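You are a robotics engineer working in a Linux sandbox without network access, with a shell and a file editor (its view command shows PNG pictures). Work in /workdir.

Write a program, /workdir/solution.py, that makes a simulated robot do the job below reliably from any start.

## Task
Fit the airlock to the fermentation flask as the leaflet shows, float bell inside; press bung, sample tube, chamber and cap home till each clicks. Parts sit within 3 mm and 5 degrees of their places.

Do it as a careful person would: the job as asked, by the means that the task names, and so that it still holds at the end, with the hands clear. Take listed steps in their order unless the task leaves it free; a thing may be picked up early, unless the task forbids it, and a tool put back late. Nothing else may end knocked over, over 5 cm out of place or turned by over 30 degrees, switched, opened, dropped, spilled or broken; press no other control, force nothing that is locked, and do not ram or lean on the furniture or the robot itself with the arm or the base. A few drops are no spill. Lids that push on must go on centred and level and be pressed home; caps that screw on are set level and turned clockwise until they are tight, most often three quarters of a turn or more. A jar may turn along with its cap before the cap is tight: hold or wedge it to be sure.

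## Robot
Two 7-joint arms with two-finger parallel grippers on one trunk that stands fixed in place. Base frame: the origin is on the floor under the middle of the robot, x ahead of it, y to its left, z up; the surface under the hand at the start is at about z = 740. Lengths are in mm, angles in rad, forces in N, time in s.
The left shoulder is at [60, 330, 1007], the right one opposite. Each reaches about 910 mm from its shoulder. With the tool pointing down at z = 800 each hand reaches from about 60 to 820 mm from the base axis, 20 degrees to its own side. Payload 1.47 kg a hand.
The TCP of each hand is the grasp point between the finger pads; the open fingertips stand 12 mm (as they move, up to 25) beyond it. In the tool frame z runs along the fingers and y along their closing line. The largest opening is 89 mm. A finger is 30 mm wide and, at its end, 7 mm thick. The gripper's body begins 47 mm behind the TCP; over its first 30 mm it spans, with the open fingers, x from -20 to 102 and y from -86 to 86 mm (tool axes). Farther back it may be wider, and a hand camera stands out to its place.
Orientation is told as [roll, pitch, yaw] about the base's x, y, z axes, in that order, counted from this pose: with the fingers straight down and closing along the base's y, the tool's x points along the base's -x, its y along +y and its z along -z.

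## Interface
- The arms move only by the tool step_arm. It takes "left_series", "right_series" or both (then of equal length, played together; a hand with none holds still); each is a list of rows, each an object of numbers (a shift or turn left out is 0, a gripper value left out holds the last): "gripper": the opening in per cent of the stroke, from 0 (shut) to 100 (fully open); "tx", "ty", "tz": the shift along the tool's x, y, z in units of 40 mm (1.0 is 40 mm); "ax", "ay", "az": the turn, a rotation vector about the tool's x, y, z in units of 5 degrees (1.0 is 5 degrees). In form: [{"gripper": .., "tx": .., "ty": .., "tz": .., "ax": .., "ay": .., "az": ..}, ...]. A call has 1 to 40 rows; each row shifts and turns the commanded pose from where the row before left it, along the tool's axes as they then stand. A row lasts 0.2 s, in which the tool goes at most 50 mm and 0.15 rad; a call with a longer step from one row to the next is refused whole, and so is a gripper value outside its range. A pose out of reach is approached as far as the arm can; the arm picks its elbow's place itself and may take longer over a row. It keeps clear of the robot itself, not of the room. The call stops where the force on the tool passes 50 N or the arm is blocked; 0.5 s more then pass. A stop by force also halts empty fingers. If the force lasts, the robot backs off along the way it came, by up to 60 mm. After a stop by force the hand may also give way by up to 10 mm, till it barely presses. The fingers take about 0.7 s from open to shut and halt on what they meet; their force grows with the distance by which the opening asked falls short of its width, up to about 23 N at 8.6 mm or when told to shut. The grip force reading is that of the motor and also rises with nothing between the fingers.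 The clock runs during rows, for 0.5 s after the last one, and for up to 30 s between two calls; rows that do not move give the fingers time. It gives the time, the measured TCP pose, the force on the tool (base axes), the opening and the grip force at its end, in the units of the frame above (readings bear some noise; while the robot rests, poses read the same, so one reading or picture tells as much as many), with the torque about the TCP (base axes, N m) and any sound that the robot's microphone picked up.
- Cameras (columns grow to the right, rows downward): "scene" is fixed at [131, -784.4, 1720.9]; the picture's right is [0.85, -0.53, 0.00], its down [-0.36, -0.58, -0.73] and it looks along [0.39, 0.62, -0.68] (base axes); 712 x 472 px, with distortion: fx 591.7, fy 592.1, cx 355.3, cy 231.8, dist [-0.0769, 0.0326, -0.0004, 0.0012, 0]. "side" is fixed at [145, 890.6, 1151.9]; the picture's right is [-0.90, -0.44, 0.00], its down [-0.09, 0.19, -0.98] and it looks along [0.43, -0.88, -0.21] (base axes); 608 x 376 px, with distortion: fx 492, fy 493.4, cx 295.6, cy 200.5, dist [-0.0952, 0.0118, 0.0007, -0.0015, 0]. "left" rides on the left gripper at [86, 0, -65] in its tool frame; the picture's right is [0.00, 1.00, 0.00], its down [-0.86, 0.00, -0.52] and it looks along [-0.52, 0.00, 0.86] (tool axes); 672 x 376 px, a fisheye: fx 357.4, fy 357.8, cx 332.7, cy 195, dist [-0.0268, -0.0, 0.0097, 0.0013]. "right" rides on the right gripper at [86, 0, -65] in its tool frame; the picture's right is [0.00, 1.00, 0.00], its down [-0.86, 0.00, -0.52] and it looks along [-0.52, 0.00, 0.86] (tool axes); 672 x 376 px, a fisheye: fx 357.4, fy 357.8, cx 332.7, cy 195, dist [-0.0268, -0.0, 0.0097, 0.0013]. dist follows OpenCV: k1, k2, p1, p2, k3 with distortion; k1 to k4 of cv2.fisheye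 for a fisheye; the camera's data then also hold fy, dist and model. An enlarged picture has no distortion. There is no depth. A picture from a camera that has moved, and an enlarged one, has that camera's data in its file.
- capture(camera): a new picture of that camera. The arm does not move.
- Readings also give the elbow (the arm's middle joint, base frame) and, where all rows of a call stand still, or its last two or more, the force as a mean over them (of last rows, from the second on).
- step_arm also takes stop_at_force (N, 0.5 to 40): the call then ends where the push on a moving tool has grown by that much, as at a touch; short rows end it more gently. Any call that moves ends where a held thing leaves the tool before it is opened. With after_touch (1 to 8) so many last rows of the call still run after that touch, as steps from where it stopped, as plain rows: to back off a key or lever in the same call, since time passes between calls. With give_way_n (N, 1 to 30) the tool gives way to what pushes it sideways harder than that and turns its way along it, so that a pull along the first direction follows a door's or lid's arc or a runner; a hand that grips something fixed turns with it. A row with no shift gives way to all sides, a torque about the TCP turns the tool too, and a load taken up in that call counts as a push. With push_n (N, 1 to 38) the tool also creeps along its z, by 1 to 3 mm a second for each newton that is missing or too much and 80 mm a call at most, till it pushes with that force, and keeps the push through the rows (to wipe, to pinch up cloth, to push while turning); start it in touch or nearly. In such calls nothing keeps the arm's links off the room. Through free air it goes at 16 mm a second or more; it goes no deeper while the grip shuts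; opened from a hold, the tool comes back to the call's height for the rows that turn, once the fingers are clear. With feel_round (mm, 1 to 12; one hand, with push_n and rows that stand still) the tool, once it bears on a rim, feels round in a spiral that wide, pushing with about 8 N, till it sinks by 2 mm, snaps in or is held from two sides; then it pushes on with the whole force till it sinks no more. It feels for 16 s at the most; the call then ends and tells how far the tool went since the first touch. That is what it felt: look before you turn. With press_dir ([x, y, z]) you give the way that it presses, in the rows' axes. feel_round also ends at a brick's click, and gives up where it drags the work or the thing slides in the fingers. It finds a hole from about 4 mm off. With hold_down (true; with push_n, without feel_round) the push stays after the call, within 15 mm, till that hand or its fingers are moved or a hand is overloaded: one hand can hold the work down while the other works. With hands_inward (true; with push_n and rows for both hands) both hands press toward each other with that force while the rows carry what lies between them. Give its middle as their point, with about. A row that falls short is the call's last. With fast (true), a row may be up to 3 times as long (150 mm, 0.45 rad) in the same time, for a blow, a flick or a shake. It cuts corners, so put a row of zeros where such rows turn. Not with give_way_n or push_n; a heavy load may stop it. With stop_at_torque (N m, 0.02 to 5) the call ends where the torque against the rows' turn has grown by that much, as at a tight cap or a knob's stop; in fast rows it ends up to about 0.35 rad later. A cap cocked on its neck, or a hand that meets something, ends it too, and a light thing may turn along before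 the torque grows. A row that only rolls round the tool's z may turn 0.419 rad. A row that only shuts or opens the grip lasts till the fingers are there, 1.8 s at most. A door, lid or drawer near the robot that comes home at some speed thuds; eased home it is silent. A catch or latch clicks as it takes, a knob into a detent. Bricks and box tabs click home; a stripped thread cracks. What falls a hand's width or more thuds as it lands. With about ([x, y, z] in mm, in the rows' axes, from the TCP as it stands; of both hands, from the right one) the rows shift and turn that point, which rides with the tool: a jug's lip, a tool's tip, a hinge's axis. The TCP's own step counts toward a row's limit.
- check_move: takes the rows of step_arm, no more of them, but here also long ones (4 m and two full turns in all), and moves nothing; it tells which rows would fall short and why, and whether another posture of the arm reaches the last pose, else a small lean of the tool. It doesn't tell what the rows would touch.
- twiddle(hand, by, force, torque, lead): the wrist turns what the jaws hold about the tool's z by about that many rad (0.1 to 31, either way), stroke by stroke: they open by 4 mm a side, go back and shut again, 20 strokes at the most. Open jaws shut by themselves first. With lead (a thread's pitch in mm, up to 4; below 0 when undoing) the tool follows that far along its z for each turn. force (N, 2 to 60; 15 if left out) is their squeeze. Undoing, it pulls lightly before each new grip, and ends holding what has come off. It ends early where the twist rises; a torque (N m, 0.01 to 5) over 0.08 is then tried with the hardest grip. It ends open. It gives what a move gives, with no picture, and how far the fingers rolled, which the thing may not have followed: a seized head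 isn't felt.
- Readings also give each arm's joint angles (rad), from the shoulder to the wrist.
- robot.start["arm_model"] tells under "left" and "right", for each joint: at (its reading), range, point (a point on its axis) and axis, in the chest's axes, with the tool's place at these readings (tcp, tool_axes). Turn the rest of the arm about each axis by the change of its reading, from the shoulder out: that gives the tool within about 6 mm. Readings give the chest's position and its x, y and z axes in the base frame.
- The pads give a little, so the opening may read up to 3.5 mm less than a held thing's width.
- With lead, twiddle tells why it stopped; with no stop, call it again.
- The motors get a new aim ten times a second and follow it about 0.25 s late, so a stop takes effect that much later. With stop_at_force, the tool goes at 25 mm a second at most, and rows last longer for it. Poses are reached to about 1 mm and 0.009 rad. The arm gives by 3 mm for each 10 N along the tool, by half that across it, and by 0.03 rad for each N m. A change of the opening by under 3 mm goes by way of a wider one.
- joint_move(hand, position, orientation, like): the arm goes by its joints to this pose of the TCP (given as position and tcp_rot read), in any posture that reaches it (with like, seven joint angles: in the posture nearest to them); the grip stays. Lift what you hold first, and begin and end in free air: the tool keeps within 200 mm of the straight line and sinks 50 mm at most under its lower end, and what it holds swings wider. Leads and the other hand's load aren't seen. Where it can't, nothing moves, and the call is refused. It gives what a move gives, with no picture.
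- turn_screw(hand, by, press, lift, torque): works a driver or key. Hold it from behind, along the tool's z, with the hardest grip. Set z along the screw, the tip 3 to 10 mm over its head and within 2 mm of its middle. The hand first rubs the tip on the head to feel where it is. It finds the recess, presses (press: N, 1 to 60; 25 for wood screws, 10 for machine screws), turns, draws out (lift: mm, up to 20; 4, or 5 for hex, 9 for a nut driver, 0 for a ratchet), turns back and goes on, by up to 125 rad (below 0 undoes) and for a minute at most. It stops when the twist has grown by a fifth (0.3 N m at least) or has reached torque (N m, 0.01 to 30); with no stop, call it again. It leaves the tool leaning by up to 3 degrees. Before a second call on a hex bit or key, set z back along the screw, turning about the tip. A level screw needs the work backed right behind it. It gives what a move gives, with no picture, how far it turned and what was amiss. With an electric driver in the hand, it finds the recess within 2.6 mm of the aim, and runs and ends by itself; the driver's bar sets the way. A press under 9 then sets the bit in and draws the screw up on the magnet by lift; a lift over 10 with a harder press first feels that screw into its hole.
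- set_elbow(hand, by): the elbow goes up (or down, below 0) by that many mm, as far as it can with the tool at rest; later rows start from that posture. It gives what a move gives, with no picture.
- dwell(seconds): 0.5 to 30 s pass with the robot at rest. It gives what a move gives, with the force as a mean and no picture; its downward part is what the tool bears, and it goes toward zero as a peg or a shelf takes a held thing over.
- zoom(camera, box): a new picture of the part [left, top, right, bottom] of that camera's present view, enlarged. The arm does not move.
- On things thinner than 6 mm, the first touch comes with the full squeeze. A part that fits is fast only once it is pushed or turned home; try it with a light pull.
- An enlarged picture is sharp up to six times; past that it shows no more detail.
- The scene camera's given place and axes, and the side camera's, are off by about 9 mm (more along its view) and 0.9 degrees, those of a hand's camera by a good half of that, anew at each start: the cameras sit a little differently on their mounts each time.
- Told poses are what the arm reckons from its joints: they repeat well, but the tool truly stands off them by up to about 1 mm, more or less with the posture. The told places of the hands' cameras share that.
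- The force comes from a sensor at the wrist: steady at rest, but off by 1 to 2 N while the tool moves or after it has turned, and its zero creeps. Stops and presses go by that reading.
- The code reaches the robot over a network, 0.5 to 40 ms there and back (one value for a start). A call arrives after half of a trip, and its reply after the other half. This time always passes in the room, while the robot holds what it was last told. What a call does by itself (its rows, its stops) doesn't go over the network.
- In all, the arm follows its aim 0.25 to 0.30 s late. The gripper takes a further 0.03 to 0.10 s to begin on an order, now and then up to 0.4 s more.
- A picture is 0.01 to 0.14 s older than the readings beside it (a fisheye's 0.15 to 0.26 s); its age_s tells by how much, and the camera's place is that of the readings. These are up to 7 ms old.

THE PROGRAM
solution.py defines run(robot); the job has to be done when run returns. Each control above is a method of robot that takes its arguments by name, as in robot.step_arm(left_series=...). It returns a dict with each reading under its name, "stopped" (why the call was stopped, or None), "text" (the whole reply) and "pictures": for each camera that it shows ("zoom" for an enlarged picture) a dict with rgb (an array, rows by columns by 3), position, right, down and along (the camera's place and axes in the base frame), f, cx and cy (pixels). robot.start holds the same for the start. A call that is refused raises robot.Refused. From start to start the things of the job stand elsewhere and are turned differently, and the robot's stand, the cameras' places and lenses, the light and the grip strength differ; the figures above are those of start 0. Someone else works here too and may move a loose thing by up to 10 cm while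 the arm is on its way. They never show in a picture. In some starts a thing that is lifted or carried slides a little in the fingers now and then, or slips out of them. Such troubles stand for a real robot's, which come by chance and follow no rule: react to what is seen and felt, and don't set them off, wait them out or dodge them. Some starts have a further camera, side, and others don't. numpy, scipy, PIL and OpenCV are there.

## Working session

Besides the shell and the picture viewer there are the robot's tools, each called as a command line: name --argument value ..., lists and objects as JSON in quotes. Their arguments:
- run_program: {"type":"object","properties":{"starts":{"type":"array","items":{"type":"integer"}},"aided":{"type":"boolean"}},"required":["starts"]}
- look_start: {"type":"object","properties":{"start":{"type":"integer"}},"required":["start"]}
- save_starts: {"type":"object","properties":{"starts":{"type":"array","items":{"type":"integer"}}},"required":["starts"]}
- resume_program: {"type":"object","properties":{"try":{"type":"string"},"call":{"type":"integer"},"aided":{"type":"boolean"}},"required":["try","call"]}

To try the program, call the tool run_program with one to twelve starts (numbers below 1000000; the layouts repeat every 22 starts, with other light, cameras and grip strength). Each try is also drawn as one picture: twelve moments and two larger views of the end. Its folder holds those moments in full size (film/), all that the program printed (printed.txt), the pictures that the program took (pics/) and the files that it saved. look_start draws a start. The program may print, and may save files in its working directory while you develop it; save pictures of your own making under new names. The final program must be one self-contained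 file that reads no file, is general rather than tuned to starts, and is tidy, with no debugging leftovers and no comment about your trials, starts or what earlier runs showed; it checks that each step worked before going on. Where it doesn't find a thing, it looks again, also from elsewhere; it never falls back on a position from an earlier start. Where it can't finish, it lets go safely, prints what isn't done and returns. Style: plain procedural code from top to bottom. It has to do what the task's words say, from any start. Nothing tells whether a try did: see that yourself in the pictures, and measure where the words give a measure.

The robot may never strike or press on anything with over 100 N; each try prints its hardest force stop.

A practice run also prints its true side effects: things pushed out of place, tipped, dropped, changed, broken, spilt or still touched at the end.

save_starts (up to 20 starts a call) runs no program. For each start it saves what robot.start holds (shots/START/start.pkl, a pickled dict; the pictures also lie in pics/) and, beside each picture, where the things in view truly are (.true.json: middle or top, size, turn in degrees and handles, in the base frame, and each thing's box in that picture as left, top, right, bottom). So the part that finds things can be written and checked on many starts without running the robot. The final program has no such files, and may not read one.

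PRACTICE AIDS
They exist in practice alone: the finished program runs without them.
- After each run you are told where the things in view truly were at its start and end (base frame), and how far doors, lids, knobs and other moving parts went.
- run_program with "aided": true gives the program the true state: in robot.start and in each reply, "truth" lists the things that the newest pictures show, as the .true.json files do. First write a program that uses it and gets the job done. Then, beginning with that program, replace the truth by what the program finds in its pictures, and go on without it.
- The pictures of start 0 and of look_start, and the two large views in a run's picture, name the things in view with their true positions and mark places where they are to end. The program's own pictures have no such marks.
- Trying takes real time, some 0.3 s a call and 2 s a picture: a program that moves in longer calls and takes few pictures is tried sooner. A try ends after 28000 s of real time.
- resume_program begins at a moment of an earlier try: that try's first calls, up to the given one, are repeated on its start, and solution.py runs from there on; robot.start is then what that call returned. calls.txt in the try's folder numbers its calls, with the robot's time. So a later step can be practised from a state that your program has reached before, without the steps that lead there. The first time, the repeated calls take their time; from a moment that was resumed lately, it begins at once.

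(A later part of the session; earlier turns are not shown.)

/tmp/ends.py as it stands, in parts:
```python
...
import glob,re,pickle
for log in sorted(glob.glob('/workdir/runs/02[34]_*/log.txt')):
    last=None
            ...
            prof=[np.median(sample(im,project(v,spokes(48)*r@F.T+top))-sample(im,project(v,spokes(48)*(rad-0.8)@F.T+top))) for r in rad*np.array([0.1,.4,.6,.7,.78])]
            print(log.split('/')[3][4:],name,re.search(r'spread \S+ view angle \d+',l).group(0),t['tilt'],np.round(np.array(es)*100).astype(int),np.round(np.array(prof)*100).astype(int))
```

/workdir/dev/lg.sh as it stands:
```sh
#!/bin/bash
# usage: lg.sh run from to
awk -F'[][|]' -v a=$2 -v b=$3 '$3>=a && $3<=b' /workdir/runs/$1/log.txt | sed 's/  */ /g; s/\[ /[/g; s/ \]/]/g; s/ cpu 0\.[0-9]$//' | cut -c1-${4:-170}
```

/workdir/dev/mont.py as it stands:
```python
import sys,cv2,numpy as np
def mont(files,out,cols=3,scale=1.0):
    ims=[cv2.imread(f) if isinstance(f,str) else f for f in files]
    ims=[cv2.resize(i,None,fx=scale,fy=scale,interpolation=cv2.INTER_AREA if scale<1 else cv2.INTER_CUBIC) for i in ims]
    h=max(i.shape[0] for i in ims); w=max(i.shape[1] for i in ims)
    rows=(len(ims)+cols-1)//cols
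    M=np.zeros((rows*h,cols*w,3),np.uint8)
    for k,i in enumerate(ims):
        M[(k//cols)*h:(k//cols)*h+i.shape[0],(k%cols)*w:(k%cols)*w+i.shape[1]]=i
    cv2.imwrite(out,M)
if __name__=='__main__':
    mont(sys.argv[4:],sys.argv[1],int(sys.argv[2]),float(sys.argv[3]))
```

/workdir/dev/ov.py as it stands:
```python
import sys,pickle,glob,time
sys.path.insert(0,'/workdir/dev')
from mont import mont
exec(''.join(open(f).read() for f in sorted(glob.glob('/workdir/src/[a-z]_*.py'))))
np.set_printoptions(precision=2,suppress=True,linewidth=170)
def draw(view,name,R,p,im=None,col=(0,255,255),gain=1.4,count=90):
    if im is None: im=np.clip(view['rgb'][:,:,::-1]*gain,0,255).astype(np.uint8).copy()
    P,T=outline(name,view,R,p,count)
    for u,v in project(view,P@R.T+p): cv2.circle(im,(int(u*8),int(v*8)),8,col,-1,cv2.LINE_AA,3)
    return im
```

run_program --starts '[12,13,14,15,16,17,19,20]' --aided true

```text
start 12: the program ran to its end; ended at 740 s after 463 calls; force stops 0; side effects: none; picture: runs/031_start12/film.png
truly, at the start (base frame, mm): fermentation flask middle [612.0, 85.0, 822.0], turned -60.0 degrees; float bell middle [679.0, 259.0, 757.0], turned -46.0 degrees; silicone bung middle [758.0, 269.0, 756.0], turned 73.0 degrees; sample tube middle [603.0, -94.0, 825.0], turned -67.0 degrees; airlock chamber middle [631.0, -158.0, 909.0], turned -67.0 degrees; airlock cap middle [775.0, 46.0, 746.0], turned -124.0 degrees; tube stand middle [617.0, -126.0, 807.0], turned -67.0 degrees
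truly, at the end (base frame, mm): fermentation flask middle [612.0, 84.0, 822.0], turned -60.0 degrees; float bell middle [620.0, 79.0, 978.0], turned -51.0 degrees; silicone bung middle [612.0, 84.0, 905.0], turned -30.0 degrees; sample tube middle [601.0, 91.0, 871.0], turned 131.0 degrees; airlock chamber middle [621.0, 79.0, 955.0], turned 97.0 degrees; airlock cap middle [621.0, 79.0, 1005.0], turned -53.0 degrees
bung: forced drop
tube: forced drop
chamber: forced drop
chamber: the chamber is not where it was
chamber: stopped in row 11 (left hand): the held thing left the tool; the commanded pose is now the measured one
bell: forced drop
cap: forced drop
RESULT ['bung', 'tube', 'chamber', 'bell', 'cap']

start 13: the program ran to its end; ended at 1294 s after 850 calls; force stops 0; side effects: none; picture: runs/031_start13/film.png
truly, at the start (base frame, mm): fermentation flask middle [642.0, 86.0, 822.0], turned -117.0 degrees; float bell middle [679.0, 236.0, 757.0], turned -173.0 degrees; silicone bung middle [693.0, 319.0, 756.0], turned -113.0 degrees; sample tube middle [679.0, -219.0, 825.0], turned -77.0 degrees; airlock chamber middle [695.0, -287.0, 909.0], turned -77.0 degrees; airlock cap middle [504.0, 61.0, 746.0], turned 12.0 degrees
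truly, at the end (base frame, mm): fermentation flask middle [642.0, 86.0, 822.0], turned -117.0 degrees; float bell middle [646.0, 76.0, 978.0], turned -111.0 degrees; silicone bung middle [642.0, 86.0, 905.0], turned -67.0 degrees; sample tube middle [637.0, 98.0, 871.0], turned -56.0 degrees; airlock chamber middle [646.0, 77.0, 955.0], turned 59.0 degrees; airlock cap middle [423.0, -32.0, 746.0], turned 117.0 degrees
bung: stopped in row 7 (left hand): the held thing left the tool; the commanded pose is now the measured one
tube: forced drop
chamber: forced drop
bell: forced drop
cap: forced drop
cap: the cap met something on its way in
cap: the cap met something on its way in
cap: the cap met something on its way in
cap: the cap met something on its way in
cap: the cap met something on its way in
cap: the cap met something on its way in
cap: the cap met something on its way in
cap: the cap met something on its way in
cap: the cap met something on its way in
cap: the cap met something on its way in
cap: the cap met something on its way in
cap: the cap met something on its way in
cap: the cap met something on its way in
cap: the cap met something on its way in
cap: the cap met something on its way in
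Not done: cap - the cap would not go in
RESULT ['bung', 'tube', 'chamber', 'bell']

start 14: the program ran to its end; ended at 673 s after 445 calls; force stops 0; side effects: none; picture: runs/031_start14/film.png
truly, at the start (base frame, mm): fermentation flask middle [537.0, 370.0, 822.0], turned 75.0 degrees; float bell middle [653.0, 281.0, 757.0], turned 62.0 degrees; silicone bung middle [521.0, 228.0, 756.0], turned -109.0 degrees; sample tube middle [636.0, 111.0, 825.0], turned -83.0 degrees; airlock chamber middle [644.0, 42.0, 909.0], turned -83.0 degrees; airlock cap middle [623.0, 210.0, 746.0], turned 34.0 degrees; tube stand middle [640.0, 76.0, 807.0], turned -83.0 degrees; gas sachet middle [575.0, 580.0, 792.0], turned -90.0 degrees
truly, at the end (base frame, mm): fermentation flask middle [537.0, 370.0, 822.0], turned 75.0 degrees; float bell middle [528.0, 367.0, 978.0], turned -10.0 degrees; silicone bung middle [537.0, 370.0, 905.0], turned -165.0 degrees; sample tube middle [549.0, 373.0, 871.0], turned -63.0 degrees; airlock chamber middle [528.0, 367.0, 955.0], turned 31.0 degrees; airlock cap middle [528.0, 367.0, 1005.0], turned 150.0 degrees; gas sachet middle [575.0, 580.0, 792.0], turned -90.0 degrees
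bung: forced drop
bung: stopped in row 9 (left hand): the held thing left the tool; the commanded pose is now the measured one
tube: forced drop
tube: stopped in row 11 (left hand): the held thing left the tool; the commanded pose is now the measured one
chamber: forced drop
bell: forced drop
cap: forced drop
RESULT ['bung', 'tube', 'chamber', 'bell', 'cap']

start 15: the program ran to its end; ended at 885 s after 553 calls; force stops 0; side effects: none; picture: runs/031_start15/film.png
truly, at the start (base frame, mm): fermentation flask middle [591.0, 117.0, 822.0], turned 150.0 degrees; float bell middle [666.0, -52.0, 757.0], turned 108.0 degrees; silicone bung middle [621.0, 279.0, 756.0], turned -100.0 degrees; sample tube middle [734.0, -144.0, 825.0], turned -95.0 degrees; airlock chamber middle [727.0, -214.0, 909.0], turned -95.0 degrees; airlock cap middle [635.0, -185.0, 746.0], turned 156.0 degrees
truly, at the end (base frame, mm): fermentation flask middle [592.0, 117.0, 822.0], turned 150.0 degrees; float bell middle [592.0, 106.0, 978.0], turned 125.0 degrees; silicone bung middle [592.0, 117.0, 905.0], turned -86.0 degrees; sample tube middle [591.0, 129.0, 871.0], turned 87.0 degrees; airlock chamber middle [592.0, 107.0, 955.0], turned -105.0 degrees; airlock cap middle [592.0, 107.0, 1005.0], turned 107.0 degrees
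bung: stopped in row 8 (left hand): the held thing left the tool; the commanded pose is now the measured one
tube: forced drop
chamber: forced drop
bell: forced drop
bell: the arm does not reach its aim
bell: the bell is not where it was
bell: stopped in row 13 (left hand): the held thing left the tool; the commanded pose is now the measured one
bell: stopped in row 13 (right hand): the held thing left the tool; the commanded pose is now the measured one
cap: forced drop
RESULT ['bung', 'tube', 'chamber', 'bell', 'cap']

start 16: the program ran to its end; ended at 690 s after 446 calls; force stops 0; side effects: none; picture: runs/031_start16/film.png
truly, at the start (base frame, mm): fermentation flask middle [649.0, -105.0, 822.0], turned 7.0 degrees; float bell middle [538.0, 87.0, 757.0], turned 158.0 degrees; silicone bung middle [448.0, 169.0, 756.0], turned 69.0 degrees; sample tube middle [581.0, -244.0, 825.0], turned -103.0 degrees; airlock chamber middle [565.0, -312.0, 909.0], turned -103.0 degrees; airlock cap middle [529.0, -1.0, 746.0], turned -136.0 degrees; tube stand middle [573.0, -278.0, 807.0], turned -103.0 degrees
truly, at the end (base frame, mm): fermentation flask middle [650.0, -105.0, 822.0], turned 7.0 degrees; float bell middle [653.0, -115.0, 978.0], turned -61.0 degrees; silicone bung middle [650.0, -105.0, 905.0], turned -63.0 degrees; sample tube middle [644.0, -94.0, 871.0], turned -73.0 degrees; airlock chamber middle [654.0, -114.0, 955.0], turned -139.0 degrees; airlock cap middle [654.0, -114.0, 1005.0], turned -79.0 degrees; clamp nut middle [490.0, 615.0, 748.0], turned 0.0 degrees; culture dish middle [515.0, 510.0, 747.0], turned -75.0 degrees
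bung: forced drop
bung: the bung is not where it was
tube: forced drop
chamber: forced drop
chamber: there is no free way for the arm
bell: forced drop
cap: forced drop
RESULT ['bung', 'tube', 'chamber', 'bell', 'cap']

start 17: the program ran to its end; ended at 635 s after 413 calls; force stops 0; side effects: none; picture: runs/031_start17/film.png
truly, at the start (base frame, mm): fermentation flask middle [718.0, 212.0, 822.0], turned 176.0 degrees; float bell middle [574.0, 5.0, 757.0], turned 97.0 degrees; silicone bung middle [478.0, 88.0, 756.0], turned 81.0 degrees; sample tube middle [601.0, -156.0, 825.0], turned -75.0 degrees; airlock chamber middle [620.0, -223.0, 909.0], turned -75.0 degrees; airlock cap middle [404.0, 38.0, 746.0], turned -163.0 degrees; tube stand middle [611.0, -190.0, 807.0], turned -75.0 degrees
truly, at the end (base frame, mm): fermentation flask middle [719.0, 213.0, 822.0], turned 176.0 degrees; float bell middle [715.0, 202.0, 978.0], turned 42.0 degrees; silicone bung middle [719.0, 213.0, 905.0], turned -108.0 degrees; sample tube middle [722.0, 224.0, 871.0], turned -149.0 degrees; airlock chamber middle [716.0, 203.0, 955.0], turned 10.0 degrees; airlock cap middle [716.0, 203.0, 1005.0], turned 168.0 degrees; gas sachet middle [525.0, 480.0, 792.0], turned -90.0 degrees; culture dish middle [515.0, 610.0, 747.0], turned -75.0 degrees; clamp nut middle [490.0, 715.0, 748.0], turned 0.0 degrees
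bung: forced drop
tube: forced drop
chamber: forced drop
bell: forced drop
bell: the arm does not reach its aim
bell: the bell is not where it was
cap: forced drop
RESULT ['bung', 'tube', 'chamber', 'bell', 'cap']

start 19: the program ran to its end; ended at 988 s after 604 calls; force stops 0; side effects: none; picture: runs/031_start19/film.png
truly, at the start (base frame, mm): fermentation flask middle [566.0, -95.0, 822.0], turned 160.0 degrees; float bell middle [432.0, -114.0, 757.0], turned -89.0 degrees; silicone bung middle [749.0, 134.0, 756.0], turned -49.0 degrees; sample tube middle [719.0, -201.0, 825.0], turned -101.0 degrees; airlock chamber middle [706.0, -270.0, 909.0], turned -101.0 degrees; airlock cap middle [432.0, -236.0, 746.0], turned -76.0 degrees
truly, at the end (base frame, mm): fermentation flask middle [570.0, -100.0, 822.0], turned 158.0 degrees; float bell middle [571.0, -110.0, 978.0], turned -166.0 degrees; silicone bung middle [570.0, -100.0, 905.0], turned -86.0 degrees; sample tube middle [569.0, -87.0, 871.0], turned 15.0 degrees; airlock chamber middle [571.0, -110.0, 955.0], turned 46.0 degrees; airlock cap middle [571.0, -110.0, 1005.0], turned -88.0 degrees; clamp nut middle [490.0, 615.0, 748.0], turned 0.0 degrees; culture dish middle [515.0, 510.0, 747.0], turned -75.0 degrees
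bung: forced drop
tube: forced drop
chamber: forced drop
chamber: stopped in row 11 (left hand): the held thing left the tool; the commanded pose is now the measured one
bell: forced drop
bell: there is no free way for the arm
cap: forced drop
RESULT ['bung', 'tube', 'chamber', 'bell', 'cap']

start 20: the program ran to its end; ended at 626 s after 427 calls; force stops 0; side effects: none; picture: runs/031_start20/film.png
truly, at the start (base frame, mm): fermentation flask middle [653.0, 1.0, 822.0], turned -130.0 degrees; float bell middle [521.0, -25.0, 757.0], turned -164.0 degrees; silicone bung middle [706.0, 258.0, 756.0], turned 143.0 degrees; sample tube middle [717.0, -155.0, 825.0], turned -115.0 degrees; airlock chamber middle [687.0, -218.0, 909.0], turned -115.0 degrees; airlock cap middle [356.0, 34.0, 746.0], turned 121.0 degrees
truly, at the end (base frame, mm): fermentation flask middle [653.0, 1.0, 822.0], turned -129.0 degrees; float bell middle [659.0, -7.0, 978.0], turned 140.0 degrees; silicone bung middle [653.0, 1.0, 905.0], turned -55.0 degrees; sample tube middle [646.0, 11.0, 871.0], turned 113.0 degrees; airlock chamber middle [659.0, -7.0, 955.0], turned -51.0 degrees; airlock cap middle [659.0, -7.0, 1005.0], turned 101.0 degrees; gas sachet middle [525.0, 430.0, 792.0], turned -90.0 degrees; clamp nut middle [490.0, 665.0, 748.0], turned 0.0 degrees; culture dish middle [515.0, 560.0, 747.0], turned -75.0 degrees
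bung: forced drop
tube: forced drop
chamber: forced drop
bell: forced drop
cap: forced drop
RESULT ['bung', 'tube', 'chamber', 'bell', 'cap']
```

```bash
cd /workdir; grep -H "ENDS cap" runs/031_*/log.txt | sed "s/runs\/031_//; s/.log.txt//" | cut -c1-130; n=$(grep "FORCED DROP cap" runs/031_start13/log.txt | awk -F'[][|]' '{print $3}'); dev/lg.sh 031_start13 $n $((n+150)) 150 | grep -v "rest\|SWEEP\|fit[0-9]* \(flask\|stand\)\|tcp \[\|top \[" | head -70
```

```text
start12:[675|419]    ENDS cap spread 0.03 rim 0.05 view angle 1 shown 1.00 axis [-0.  0. 10.] truth 0
start13:[697|437]    ENDS cap spread 0.28 rim 0.78 view angle 0 shown 1.00 axis [  0.   0. -10.] truth 180
start13:[759|468]    ENDS cap spread 0.43 rim 0.32 view angle 45 shown 1.00 axis [ 0.3 10.   0. ] truth 90
start14:[617|404]    ENDS cap spread 0.09 rim 0.08 view angle 1 shown 1.00 axis [ 0. -0. 10.] truth 0
start15:[770|487]    ENDS cap spread 0.29 rim 0.88 view angle 2 shown 1.00 axis [ -0.  -0. -10.] truth 180
start15:[821|516]    ENDS cap spread 0.12 rim 0.08 view angle 46 shown 1.00 axis [-0. 10. -0.] truth 90
start16:[572|376]    ENDS cap spread 0.34 rim 0.89 view angle 3 shown 1.00 axis [  0.  -0. -10.] truth 180
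start16:[622|402]    ENDS cap spread 0.18 rim 0.06 view angle 45 shown 1.00 axis [  0.1 -10.   -0. ] truth 90
start17:[590|378]    ENDS cap spread 0.05 rim 0.09 view angle 1 shown 1.00 axis [ 0.  0. 10.] truth 0
start19:[932|560]    ENDS cap spread 0.08 rim 0.08 view angle 1 shown 1.00 axis [ 0. -0. 10.] truth 0
start20:[572|385]    ENDS cap spread 0.03 rim 0.05 view angle 1 shown 1.00 axis [-0.  0. 10.] truth 0
[683|429] FORCED DROP cap [548.8 57.1 886.7] lean 45
[684|430] HEARD thud
[693|434] fit138 cap 0.94 n130 [557.3 96.1 740.] d[-1.6 -0.6 -13.] tilt 179.9 err [-0.7 -1.9 0.5] tilt 180
[697|437] fit139 cap 1.00 n94 [558. 97.1 740.3] d[0.7 0.9 0.3] tilt 179.9 err [0. -1. 0.8] tilt 180
[697|437] ENDS cap spread 0.28 rim 0.78 view angle 0 shown 1.00 axis [0. 0. -10.] truth 180
[697|437] plan_grasp ['cap'] -> right az -23 tilt 60 lean -120 reach 47 open 60 cpu 1.9
[718|446] fit141 cap 0.89 n144 [557.9 98.6 739.5] d[-0.1 1.5 -0.5] tilt 179.8 err [-0.1 0.6 -0.] tilt 180
[720|448] fit142 cap 0.99 n135 [558.5 99. 739.3] d[0.3 0.5 0.2] tilt 180.0 err [0.5 1. -0.2] tilt 180
[722|450] fit143 cap 1.00 n96 [558.5 98.1 739.3] d[0. -0.8 0.] tilt 180.0 err [0.5 0.1 -0.2] tilt 180
[728|454] fit144 cap 1.00 n97 [557.3 98.5 789.9] d[-0.7 0.4 0.6] tilt 178.7 err [-0.6 0.4 -0.6] tilt 180
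[728|454] pick_up ['cap', 'right'] ->
[742|459] lay_down ['right'] ->
[744|460] joint_move left [-0.8 -0.4 0. 2. 0. 1.4 0.]
[752|464] fit145 cap 0.84 n215 [489.4 -93.8 761.] d[-0.8 -13.5 -0.] tilt 90.2 err [0.5 1.7 0.] tilt 90
[752|465] fit146 cap 0.81 n217 [489.5 -93.6 761.] d[0.1 0.2 -0.] tilt 90.2 err [0.6 1.9 -0.] tilt 90
[759|468] fit147 cap 0.77 n163 [489. -95. 760.9] d[-0.5 -1.4 -0.1] tilt 90.1 err [0.2 0.5 -0.1] tilt 90
[759|468] ENDS cap spread 0.43 rim 0.32 view angle 45 shown 1.00 axis [0.3 10. 0.] truth 90
[759|468] plan_grasp ['cap'] -> right az 88 tilt 30 lean 60 reach 25 open 60 cpu 1.1
[773|475] fit150 cap 0.63 n234 [489.6 -82.2 761.] d[0.2 -0.1 0.] tilt 90.1 err [0.3 0.3 0.] tilt 90
[776|477] fit151 cap 0.64 n221 [490. -82.8 760.] d[0.5 -0.3 -0.9] tilt 90.2 err [1. -0.3 -0.9] tilt 90
[778|479] fit152 cap 0.59 n151 [490.2 -82.3 760.6] d[0.2 0.5 0.6] tilt 90.1 err [0.5 0.2 -0.4] tilt 90
[784|483] fit153 cap 0.58 n160 [489.5 -84.3 811.2] d[-0.7 -3.4 -0.2] tilt 87.1 err [-0.7 -0.7 -0.1] tilt 90
[784|483] pick_up ['cap', 'right'] -> cpu 1.1
[790|486] fit154 cap 0.61 n161 [660.2 20.2 1053.2] d[0. -0.3 -1.] tilt 6.1 err [0.4 -0.5 -3.3] tilt 170
[790|487] fit155 chamber 0.81 n400 [646.3 76.9 1006.7] d[1.5 -1.8 0.1] tilt 0.1 err [0.3 -0.2 -0.3] tilt 0
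[792|489] fit156 cap 0.61 n161 [661.2 18.4 1055.9] d[0. 0. 0.1] tilt 0.7 err [0.2 0.4 -2.6] tilt 170
[792|490] fit157 chamber 0.72 n335 [645.8 77.2 1006.9] d[-0.5 0.4 0.] tilt 0.2 err [-0.1 0. -0.1] tilt 0
[801|496] line_up ['right'] ->
[803|497] STOP stopped in row 4 (right hand): the force on the tool changed by as much as was a [-0.4 0. -0.2] [0. 0. -0.1]
[804|498] STOP stopped in row 3 (right hand): the force on the tool changed by as much as was a [-0.4 0.1 -0.2] [-0.2 0. 0.2]
[804|498] TROUBLE in insert the cap met something on its way in
[816|502] fit158 cap 0.59 n152 [594. 107.5 1057.1] d[-0.1 -0.1 2.2] tilt 4.9 err [-0.5 0.2 -0.3] tilt 172
[816|503] fit159 chamber 0.83 n278 [645.2 78. 1006.7] d[-0.6 0.8 -0.2] tilt 0.1 err [-0.8 0.9 -0.3] tilt 0
[817|505] fit160 cap 0.60 n153 [592.9 108.2 1054.] d[-0.2 0.1 -0.4] tilt 2.7 err [-0.8 0.1 -1.4] tilt 173
[817|506] fit161 chamber 0.81 n385 [645.5 77.7 1006.3] d[0.1 -0.2 -0.] tilt 0.2 err [-0.4 0.6 -0.7] tilt 0
[823|508] line_up ['right'] -> cpu 1.0
[824|509] STOP stopped in row 4 (right hand): the force on the tool changed by as much as was a [-0.6 0.2 -0.2] [0.2 -0.1 0.1]
[826|510] STOP stopped in row 3 (right hand): the force on the tool changed by as much as was a [-0.5 0.2 0.] [-0.4 -0.4 1.1]
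[826|510] TROUBLE in insert the cap met something on its way in
[835|514] fit162 cap 0.59 n143 [615.2 25.1 1054.8] d[-0.4 -0.8 0.7] tilt 3.4 err [0.4 -0.6 -0.7] tilt 175
[835|515] fit163 chamber 0.75 n424 [646.1 76.9 1005.7] d[0.5 -0.7 -0.2] tilt 0.3 err [0.4 -0.1 -1.3] tilt 0
[837|517] fit164 cap 0.57 n141 [615.7 24.2 1054.2] d[-0.2 -0. 0.1] tilt 0.4 err [0.7 -0.7 -1.3] tilt 174
[837|518] fit165 chamber 0.75 n481 [645.9 77.5 1006.2] d[-0.2 0.7 0.3] tilt 0.3 err [-0. 0.2 -0.8] tilt 0
[842|520] line_up ['right'] ->
[844|521] STOP stopped in row 4 (right hand): the force on the tool changed by as much as was a [-0.2 0.1 -0.1] [-0.3 -0.4 1.]
[845|522] STOP stopped in row 2 (right hand): the force on the tool changed by as much as was a [-0.3 0. 0.] [-0.1 0. 1.3]
[845|522] TROUBLE in insert the cap met something on its way in
[852|526] fit166 cap 0.57 n141 [587.6 62. 1057.7] d[0.1 0.1 2.] tilt 0.0 err [-0.4 -0. 1.2] tilt 175
[852|527] fit167 chamber 0.69 n459 [645.1 77.3 1007.9] d[-0.6 0.6 -0.3] tilt 0.2 err [-0.9 0.5 0.9] tilt 0
[853|529] fit168 cap 0.59 n142 [588.3 62.1 1054.7] d[0.5 0.1 0.2] tilt 4.9 err [-0.2 -0.1 1.2] tilt 175
[853|530] fit169 chamber 0.81 n473 [645.5 77.3 1006.7] d[0.1 -0.2 0.1] tilt 0.2 err [-0.5 0.4 -0.3] tilt 0
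[862|536] line_up ['right'] ->
[864|537] STOP stopped in row 4 (right hand): the force on the tool changed by as much as was a [-0.2 0. 0.2] [-0.1 -0.2 0.9]
[865|538] STOP stopped in row 3 (right hand): the force on the tool changed by as much as was a [-0.4 -0.1 0.2] [-0.1 0. 1.1]
[865|538] TROUBLE in insert the cap met something on its way in
[874|542] fit170 cap 0.65 n143 [660.8 19.1 1054.9] d[0. 0.1 0.1] tilt 0.9 err [-0.2 0. 1.4] tilt 176
[874|543] fit171 chamber 0.81 n406 [645.8 77.3 1006.6] d[0.3 0.1 -0.] tilt 0.1 err [-0.2 0.4 -0.4] tilt 0
[876|545] fit172 cap 0.63 n143 [662.1 19. 1054.8] d[-0. 0.1 0.1] tilt 0.5 err [0. -0.1 1.3] tilt 176
[876|546] fit173 chamber 0.81 n383 [645.9 77.2 1006.5] d[0.2 -0.3 0.1] tilt 0.1 err [-0. 0.1 -0.5] tilt 0
[885|552] line_up ['right'] -> cpu 1.0
[886|553] STOP stopped in row 4 (right hand): the force on the tool changed by as much as was a [-0.4 -0.2 0.2] [-0.1 -0.1 0.8]
[887|554] STOP stopped in row 3 (right hand): the force on the tool changed by as much as was a [-0.4 -0.1 0.2] [-0.2 0. 0.8]
[887|554] TROUBLE in insert the cap met something on its way in
[899|558] fit174 cap 0.43 n131 [591.9 108.2 1051.8] d[-1.7 1.2 -2.3] tilt 1.1 err [1. 0.1 -3.7] tilt 177
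[899|558] fit175 cap 0.58 n134 [590.5 108.8 1038.1] d[-3.2 1.8 -16.] tilt 14.3 err [0.8 -0.1 -17.2] tilt 177
[899|559] fit176 chamber 0.84 n454 [645.5 77.9 1006.6] d[-0.4 0.7 -0.] tilt 0.1 err [-0.4 0.9 -0.4] tilt 0
[901|561] fit177 cap 0.58 n161 [592.5 108.9 1051.] d[-0.6 0.4 -4.3] tilt 3.0 err [-3.2 1.8 -21.5] tilt 168
[901|562] fit178 chamber 0.75 n466 [645.5 78.4 1006.6] d[-0.1 0.6 0.2] tilt 0.3 err [-0.6 1.7 -0.4] tilt 0
[910|567] line_up ['right'] -> cpu 1.7
```

```bash
cd /workdir/runs/031_start13 && python3 ../../dev/mont.py ../../dev/m.png 3 0.8 f145_cap.jpg f147_cap.jpg f150_cap.jpg f152_cap.jpg f153_cap.jpg f154_cap.jpg
```

```text
(no output)
```

View /workdir/dev/m.png

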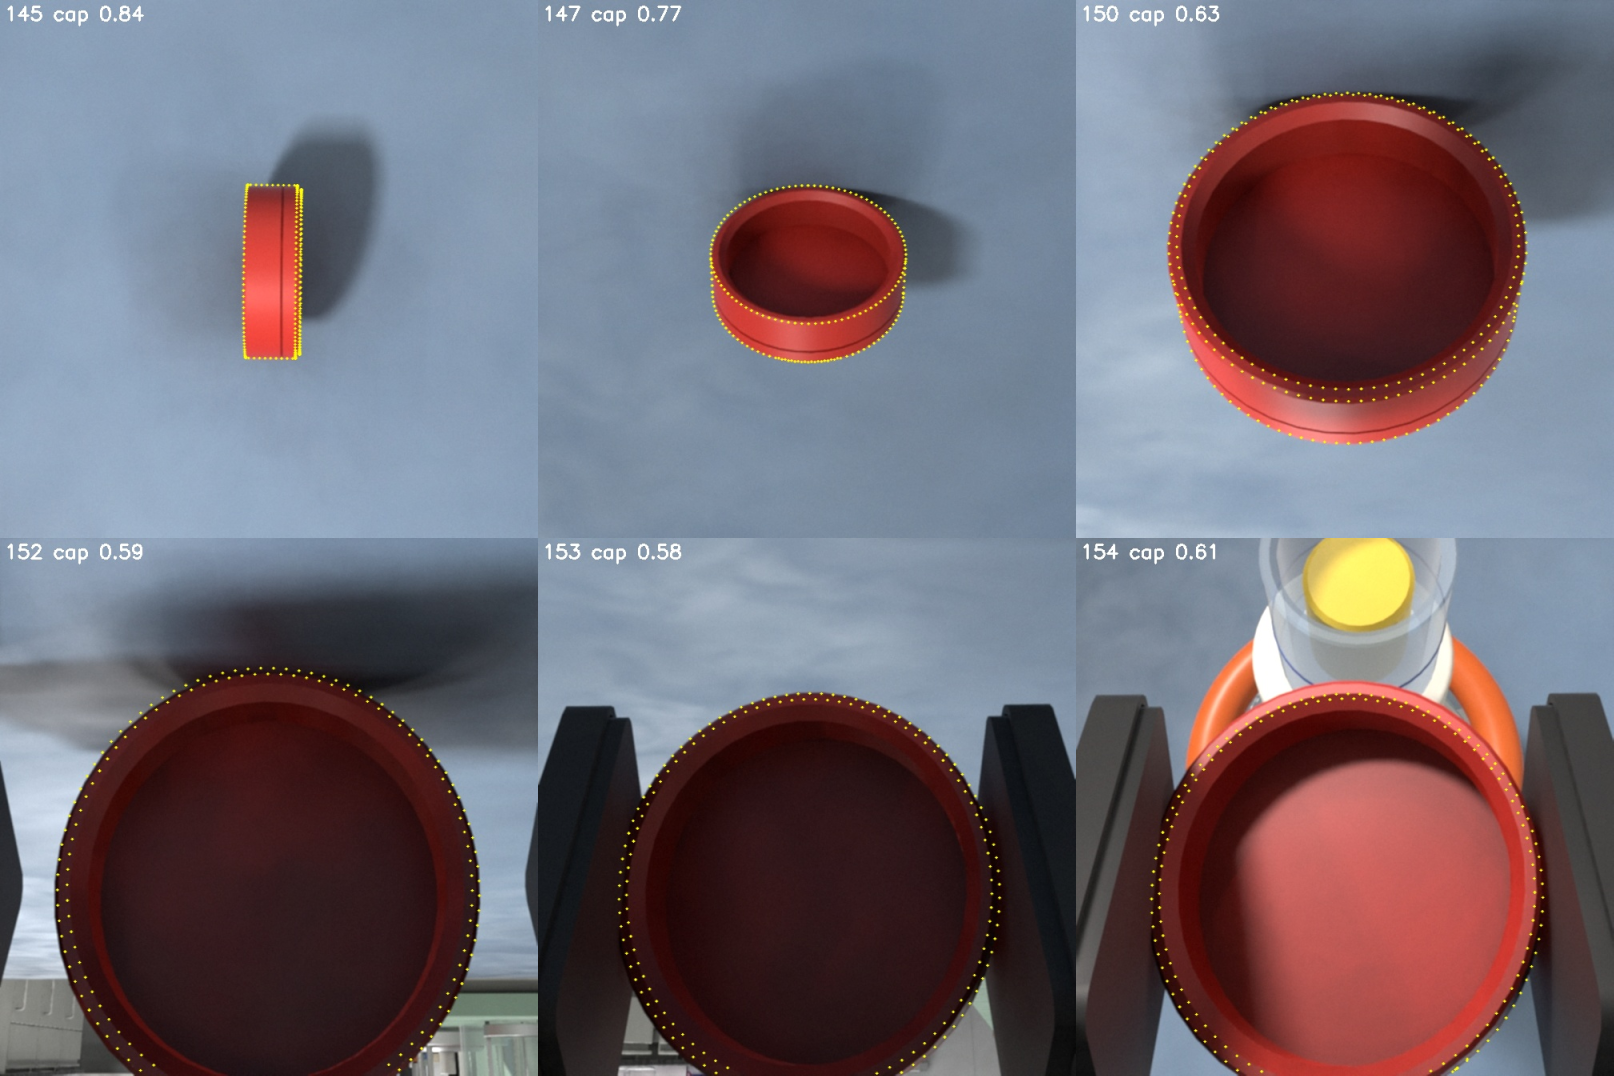

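```bash
cd /workdir && sed -i 's/02\[34\]_\*/0[23][0-9]_*/; s/^            rs=.*/            r0=HOLLOW[name][0]/; s/^            es=.*/            es=[edge_score(v,circle(0,r0+dr,z,1),F,top,1.3)[0] for dr in (-0.3,0,0.3) for z in (0,-0.7,-1.4)]/; s/,np.round(np.array(prof)\*100).astype(int))/)/; s/spread \\S+ view angle \\d+/spread \\S+/' /tmp/ends.py && sed -i "s/print(log.split('\/')\[3\]\[4:\],name,/print(log.split('\/')[3],name,round(angle(F[:,2],v['eye']-top)),/" /tmp/ends.py && python3 /tmp/ends.py 2>&1 | awk '$3>10 || $2=="cap"' | sort -k2,2 -k5,5n
```

```text
027_start9 bell 60 spread 0.07 90 [41 41 34 58 47 28 76 55 26]
031_start14 bell 46 spread 0.07 89 [20 30 42 39 40 44 61 50 40]
031_start15 bell 58 spread 0.08 89 [40 38 36 49 43 27 69 49 28]
024_start11 bell 47 spread 0.09 89 [43 45 24 45 36 19 44 25 22]
024_start4 bell 46 spread 0.09 90 [24 32 40 42 41 43 65 50 40]
031_start15 bell 46 spread 0.09 89 [20 29 43 38 43 44 57 51 43]
024_start9 bell 46 spread 0.10 89 [38 47 30 45 40 26 50 20 28]
027_start9 bell 46 spread 0.10 89 [39 40 23 48 34 20 49 20 26]
024_start10 bell 46 spread 0.11 89 [24 30 40 39 40 40 61 52 42]
024_start1 bell 46 spread 0.12 89 [19 34 44 41 43 46 60 50 46]
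024_start5 bell 59 spread 0.12 89 [36 40 33 51 44 31 70 48 35]
027_start9 bell 45 spread 0.12 89 [21 33 42 42 40 46 60 52 48]
024_start10 bell 47 spread 0.42 89 [64 47 45 77 51 44 73 56 43]
024_start8 bell 60 spread 0.44 89 [61 83 83 63 83 80 59 82 82]
024_start8 bell 60 spread 0.45 89 [66 47 31 83 47 28 79 44 27]
031_start13 bell 47 spread 0.54 89 [50 42 55 56 45 45 72 52 49]
031_start12 bell 61 spread 0.58 89 [59 45 58 73 49 44 75 50 42]
031_start20 bell 61 spread 0.62 89 [50 48 72 62 52 60 77 50 45]
024_start10 bell 47 spread 0.70 89 [49 50 64 52 51 54 71 54 49]
031_start16 bell 48 spread 0.70 89 [44 45 63 47 58 72 52 70 80]
024_start1 bell 47 spread 0.89 89 [46 43 53 59 47 42 72 48 39]
024_start2 bell 48 spread 1.28 89 [67 48 46 79 48 41 76 58 40]
023_start21 cap 1 spread 0.03 0 [11 11 11 11 10  9 10 10 11]
024_start8 cap 1 spread 0.03 0 [5 5 5 7 7 7 5 5 5]
031_start12 cap 1 spread 0.03 0 [5 5 5 7 6 6 5 5 6]
031_start20 cap 1 spread 0.03 0 [ 8  8  7  7  7  7 10  9  9]
023_start7 cap 1 spread 0.05 0 [5 5 6 6 5 6 6 7 7]
031_start17 cap 1 spread 0.05 0 [12 12 12 11 10  9 14 14 14]
024_start11 cap 26 spread 0.07 0 [9 8 7 9 8 7 7 7 7]
024_start4 cap 1 spread 0.07 0 [10  9  9 10 10 11 10 10 10]
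023_start18 cap 2 spread 0.08 0 [10 10 10 10 12 12  9  9  8]
024_start10 cap 0 spread 0.08 0 [ 6  6  6  8  7  7  9  9 10]
031_start19 cap 1 spread 0.08 0 [10 11 11  9  9  9 12 12 10]
031_start14 cap 1 spread 0.09 0 [11 11 10  9  9  9  8  9 10]
031_start15 cap 46 spread 0.12 90 [ 9 11  8 11 10  9 13 10 18]
029_start2 cap 58 spread 0.17 90 [21 17 27 21 19 35 15 22 36]
031_start16 cap 45 spread 0.18 90 [ 8 10 11  9 11 11 10 11 15]
029_start2 cap 46 spread 0.19 90 [18 20 16 20 19 18 20 18 23]
030_start5 cap 46 spread 0.19 90 [13 13 12 13 14 11 13 13 17]
024_start2 cap 2 spread 0.26 180 [78 78 78 85 84 82 84 85 86]
029_start2 cap 2 spread 0.27 180 [79 79 79 86 84 83 84 86 87]
031_start13 cap 0 spread 0.28 180 [84 84 84 78 77 76 75 78 79]
031_start15 cap 2 spread 0.29 180 [77 78 80 88 86 83 87 89 90]
030_start5 cap 2 spread 0.30 180 [77 78 79 88 86 83 85 87 87]
024_start5 cap 2 spread 0.31 180 [78 79 80 89 87 85 88 89 90]
024_start1 cap 0 spread 0.33 180 [85 85 85 87 85 83 88 89 90]
031_start16 cap 3 spread 0.34 180 [80 81 81 88 86 84 87 88 89]
028_start1 cap 0 spread 0.36 180 [85 85 84 86 85 83 87 89 90]
024_start5 cap 26 spread 0.38 180 [63 61 52 73 84 85 74 89 88]
028_start1 cap 47 spread 0.40 90 [61 62 39 45 64 74 28 67 85]
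031_start13 cap 45 spread 0.43 90 [49 62 74 36 68 88 28 71 89]
```

```bash
cd /workdir && grep -n "fit[0-9]* flask\|FORCED\|STOP\|TROUBLE\|push_clear\|HEARD" runs/031_start19/log.txt | sed 's/  */ /g' | cut -d: -f2- | cut -c1-125 | head -60
```

```text
[12|7] fit1 flask 0.23 n189 [581.4 -81.7 905. ] d[-10.5 5.9 -0. ] tilt 0.0 err [15.4 13.3 0.5] tilt 0 cpu 0.1
[15|13] fit5 flask 0.90 n230 [565.5 -97. 905.1] d[-0.5 -5.3 0.1] tilt 0.0 err [-0.5 -2. 0.6] tilt 0 cpu 0.0
[70|53] FORCED DROP bung [491.9 14.1 852.1] lean 39
[94|65] fit20 flask 0.74 n230 [565. -95.6 905. ] d[-0.5 1.5 -0.1] tilt 0.0 err [-1. -0.6 0.5] tilt 0 cpu 0.1
[140|92] fit28 flask 0.75 n230 [ 571.1 -102.5 903.2] d[ 6.2 -6.8 0.2] tilt 0.0 err [ 1.1 -2.5 -1.3] tilt 0 cpu 0.1
[166|111] fit34 flask 0.70 n185 [569.7 -98.7 905. ] d[-0.9 2.4 -0.3] tilt 0.0 err [-0.3 1.3 0.5] tilt 0 cpu 0.1
[168|114] fit36 flask 0.76 n199 [569.4 -99.3 902. ] d[-0.2 -0.2 0.2] tilt 0.0 err [-0.6 0.7 -2.5] tilt 0 cpu 0.1
[181|124] HEARD snap
[230|148] FORCED DROP tube [ 606. -300.6 1028.6] lean 22
[231|149] HEARD thud, thud
[254|161] STOP stopped in row 17 (right hand): the force on the tool changed by as much as was [-0.1 -0.6 -0.5] [-0.1 -0.1 0.
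[257|163] STOP stopped in row 7 (right hand): the force on the tool changed by as much as was a [-0.2 -0.5 -0.5] [ 0.1 -0.5 0
[259|164] push_clear ['tube'] -> cpu 3.1
[283|173] STOP stopped in row 17 (right hand): the force on the tool changed by as much as was [-0.3 -0.5 -0.5] [0.2 0. 0.6]
[291|176] push_clear ['tube'] -> cpu 3.0
[315|185] STOP stopped in row 17 (right hand): the force on the tool changed by as much as was [-0.3 -0.5 -0.5] [0. 0.2 0.4]
[319|187] STOP stopped in row 12 (right hand): the force on the tool changed by as much as was [-0.5 -0.5 -0.3] [-0.6 -0.6 -0
[321|188] push_clear ['tube'] -> cpu 2.9
[348|197] STOP stopped in row 17 (right hand): the force on the tool changed by as much as was [-0.1 -0.4 -0.5] [-0.3 0. 0.4]
[352|199] STOP stopped in row 14 (right hand): the force on the tool changed by as much as was [-0.1 -0.4 -0.2] [ 0.2 -0.2 -0
[354|200] push_clear ['tube'] -> cpu 2.6
[380|210] STOP stopped in row 17 (right hand): the force on the tool changed by as much as was [-0.2 -0.4 -0.6] [ 0.1 -0.2 0.
[388|213] push_clear ['tube'] -> cpu 2.6
[400|222] fit60 flask 0.95 n151 [569.2 -98.5 902.8] d[-0.3 0.6 -0. ] tilt 0.0 err [-0.8 1.5 -1.7] tilt 0 cpu 0.1
[464|263] HEARD snap
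[464|263] STOP stopped in row 4 (right hand): the force on the tool changed by as much as was a [-0.5 -0.1 -0.7] [-0.4 0.2 0.
[498|288] FORCED DROP chamber [ 569.7 -286.9 908.4] lean 28
[583|345] STOP stopped in row 14 (left hand): the force on the tool changed by as much as was a [-0.2 -0.3 0.5] [0.2 0.4 0. ]
[600|356] fit107 flask 0.84 n151 [ 569.9 -101.7 902.9] d[ 0.7 -3.3 0.1] tilt 0.0 err [-0.1 -1.7 -1.6] tilt 0 cpu 0.1
[616|367] HEARD thud
[616|367] STOP stopped in row 11 (left hand): the held thing left the tool; the commanded pose [0.2 0.3 0.3] [0.1 0. 0.1]
[616|367] TROUBLE in line_up stopped in row 11 (left hand): the held thing left the tool; the commanded pose is now the measu
[725|429] HEARD snap
[744|439] fit137 flask 0.92 n130 [569.8 -99.7 903. ] d[-0.1 2.1 0.1] tilt 0.0 err [-0.2 0.3 -1.5] tilt 0 cpu 0.1
[769|454] FORCED DROP bell [486.8 -32.5 826.9] lean 59
[792|468] fit145 flask 0.99 n118 [570.4 -99.9 903.1] d[ 0.6 -0.2 0.1] tilt 0.0 err [ 0.4 0.1 -1.4] tilt 0 cpu 0.1
[848|501] fit153 flask 0.88 n149 [ 570. -100.6 903.7] d[-0.3 -0.7 -0. ] tilt 0.0 err [ 0. -0.6 -0.8] tilt 0 cpu 0.1
[896|536] fit163 flask 0.92 n146 [570.3 -98.7 903.6] d[ 0.3 1.9 -0.1] tilt 0.0 err [ 0.3 1.3 -0.9] tilt 0 cpu 0.1
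[918|551] FORCED DROP cap [ 589.5 -229.7 796.7] lean 42
[937|563] fit171 flask 0.99 n109 [569.3 -99.5 903.5] d[-1.1 -0.8 -0.1] tilt 0.0 err [-0.7 0.5 -1. ] tilt 0 cpu 0.1
[978|598] HEARD snap
```

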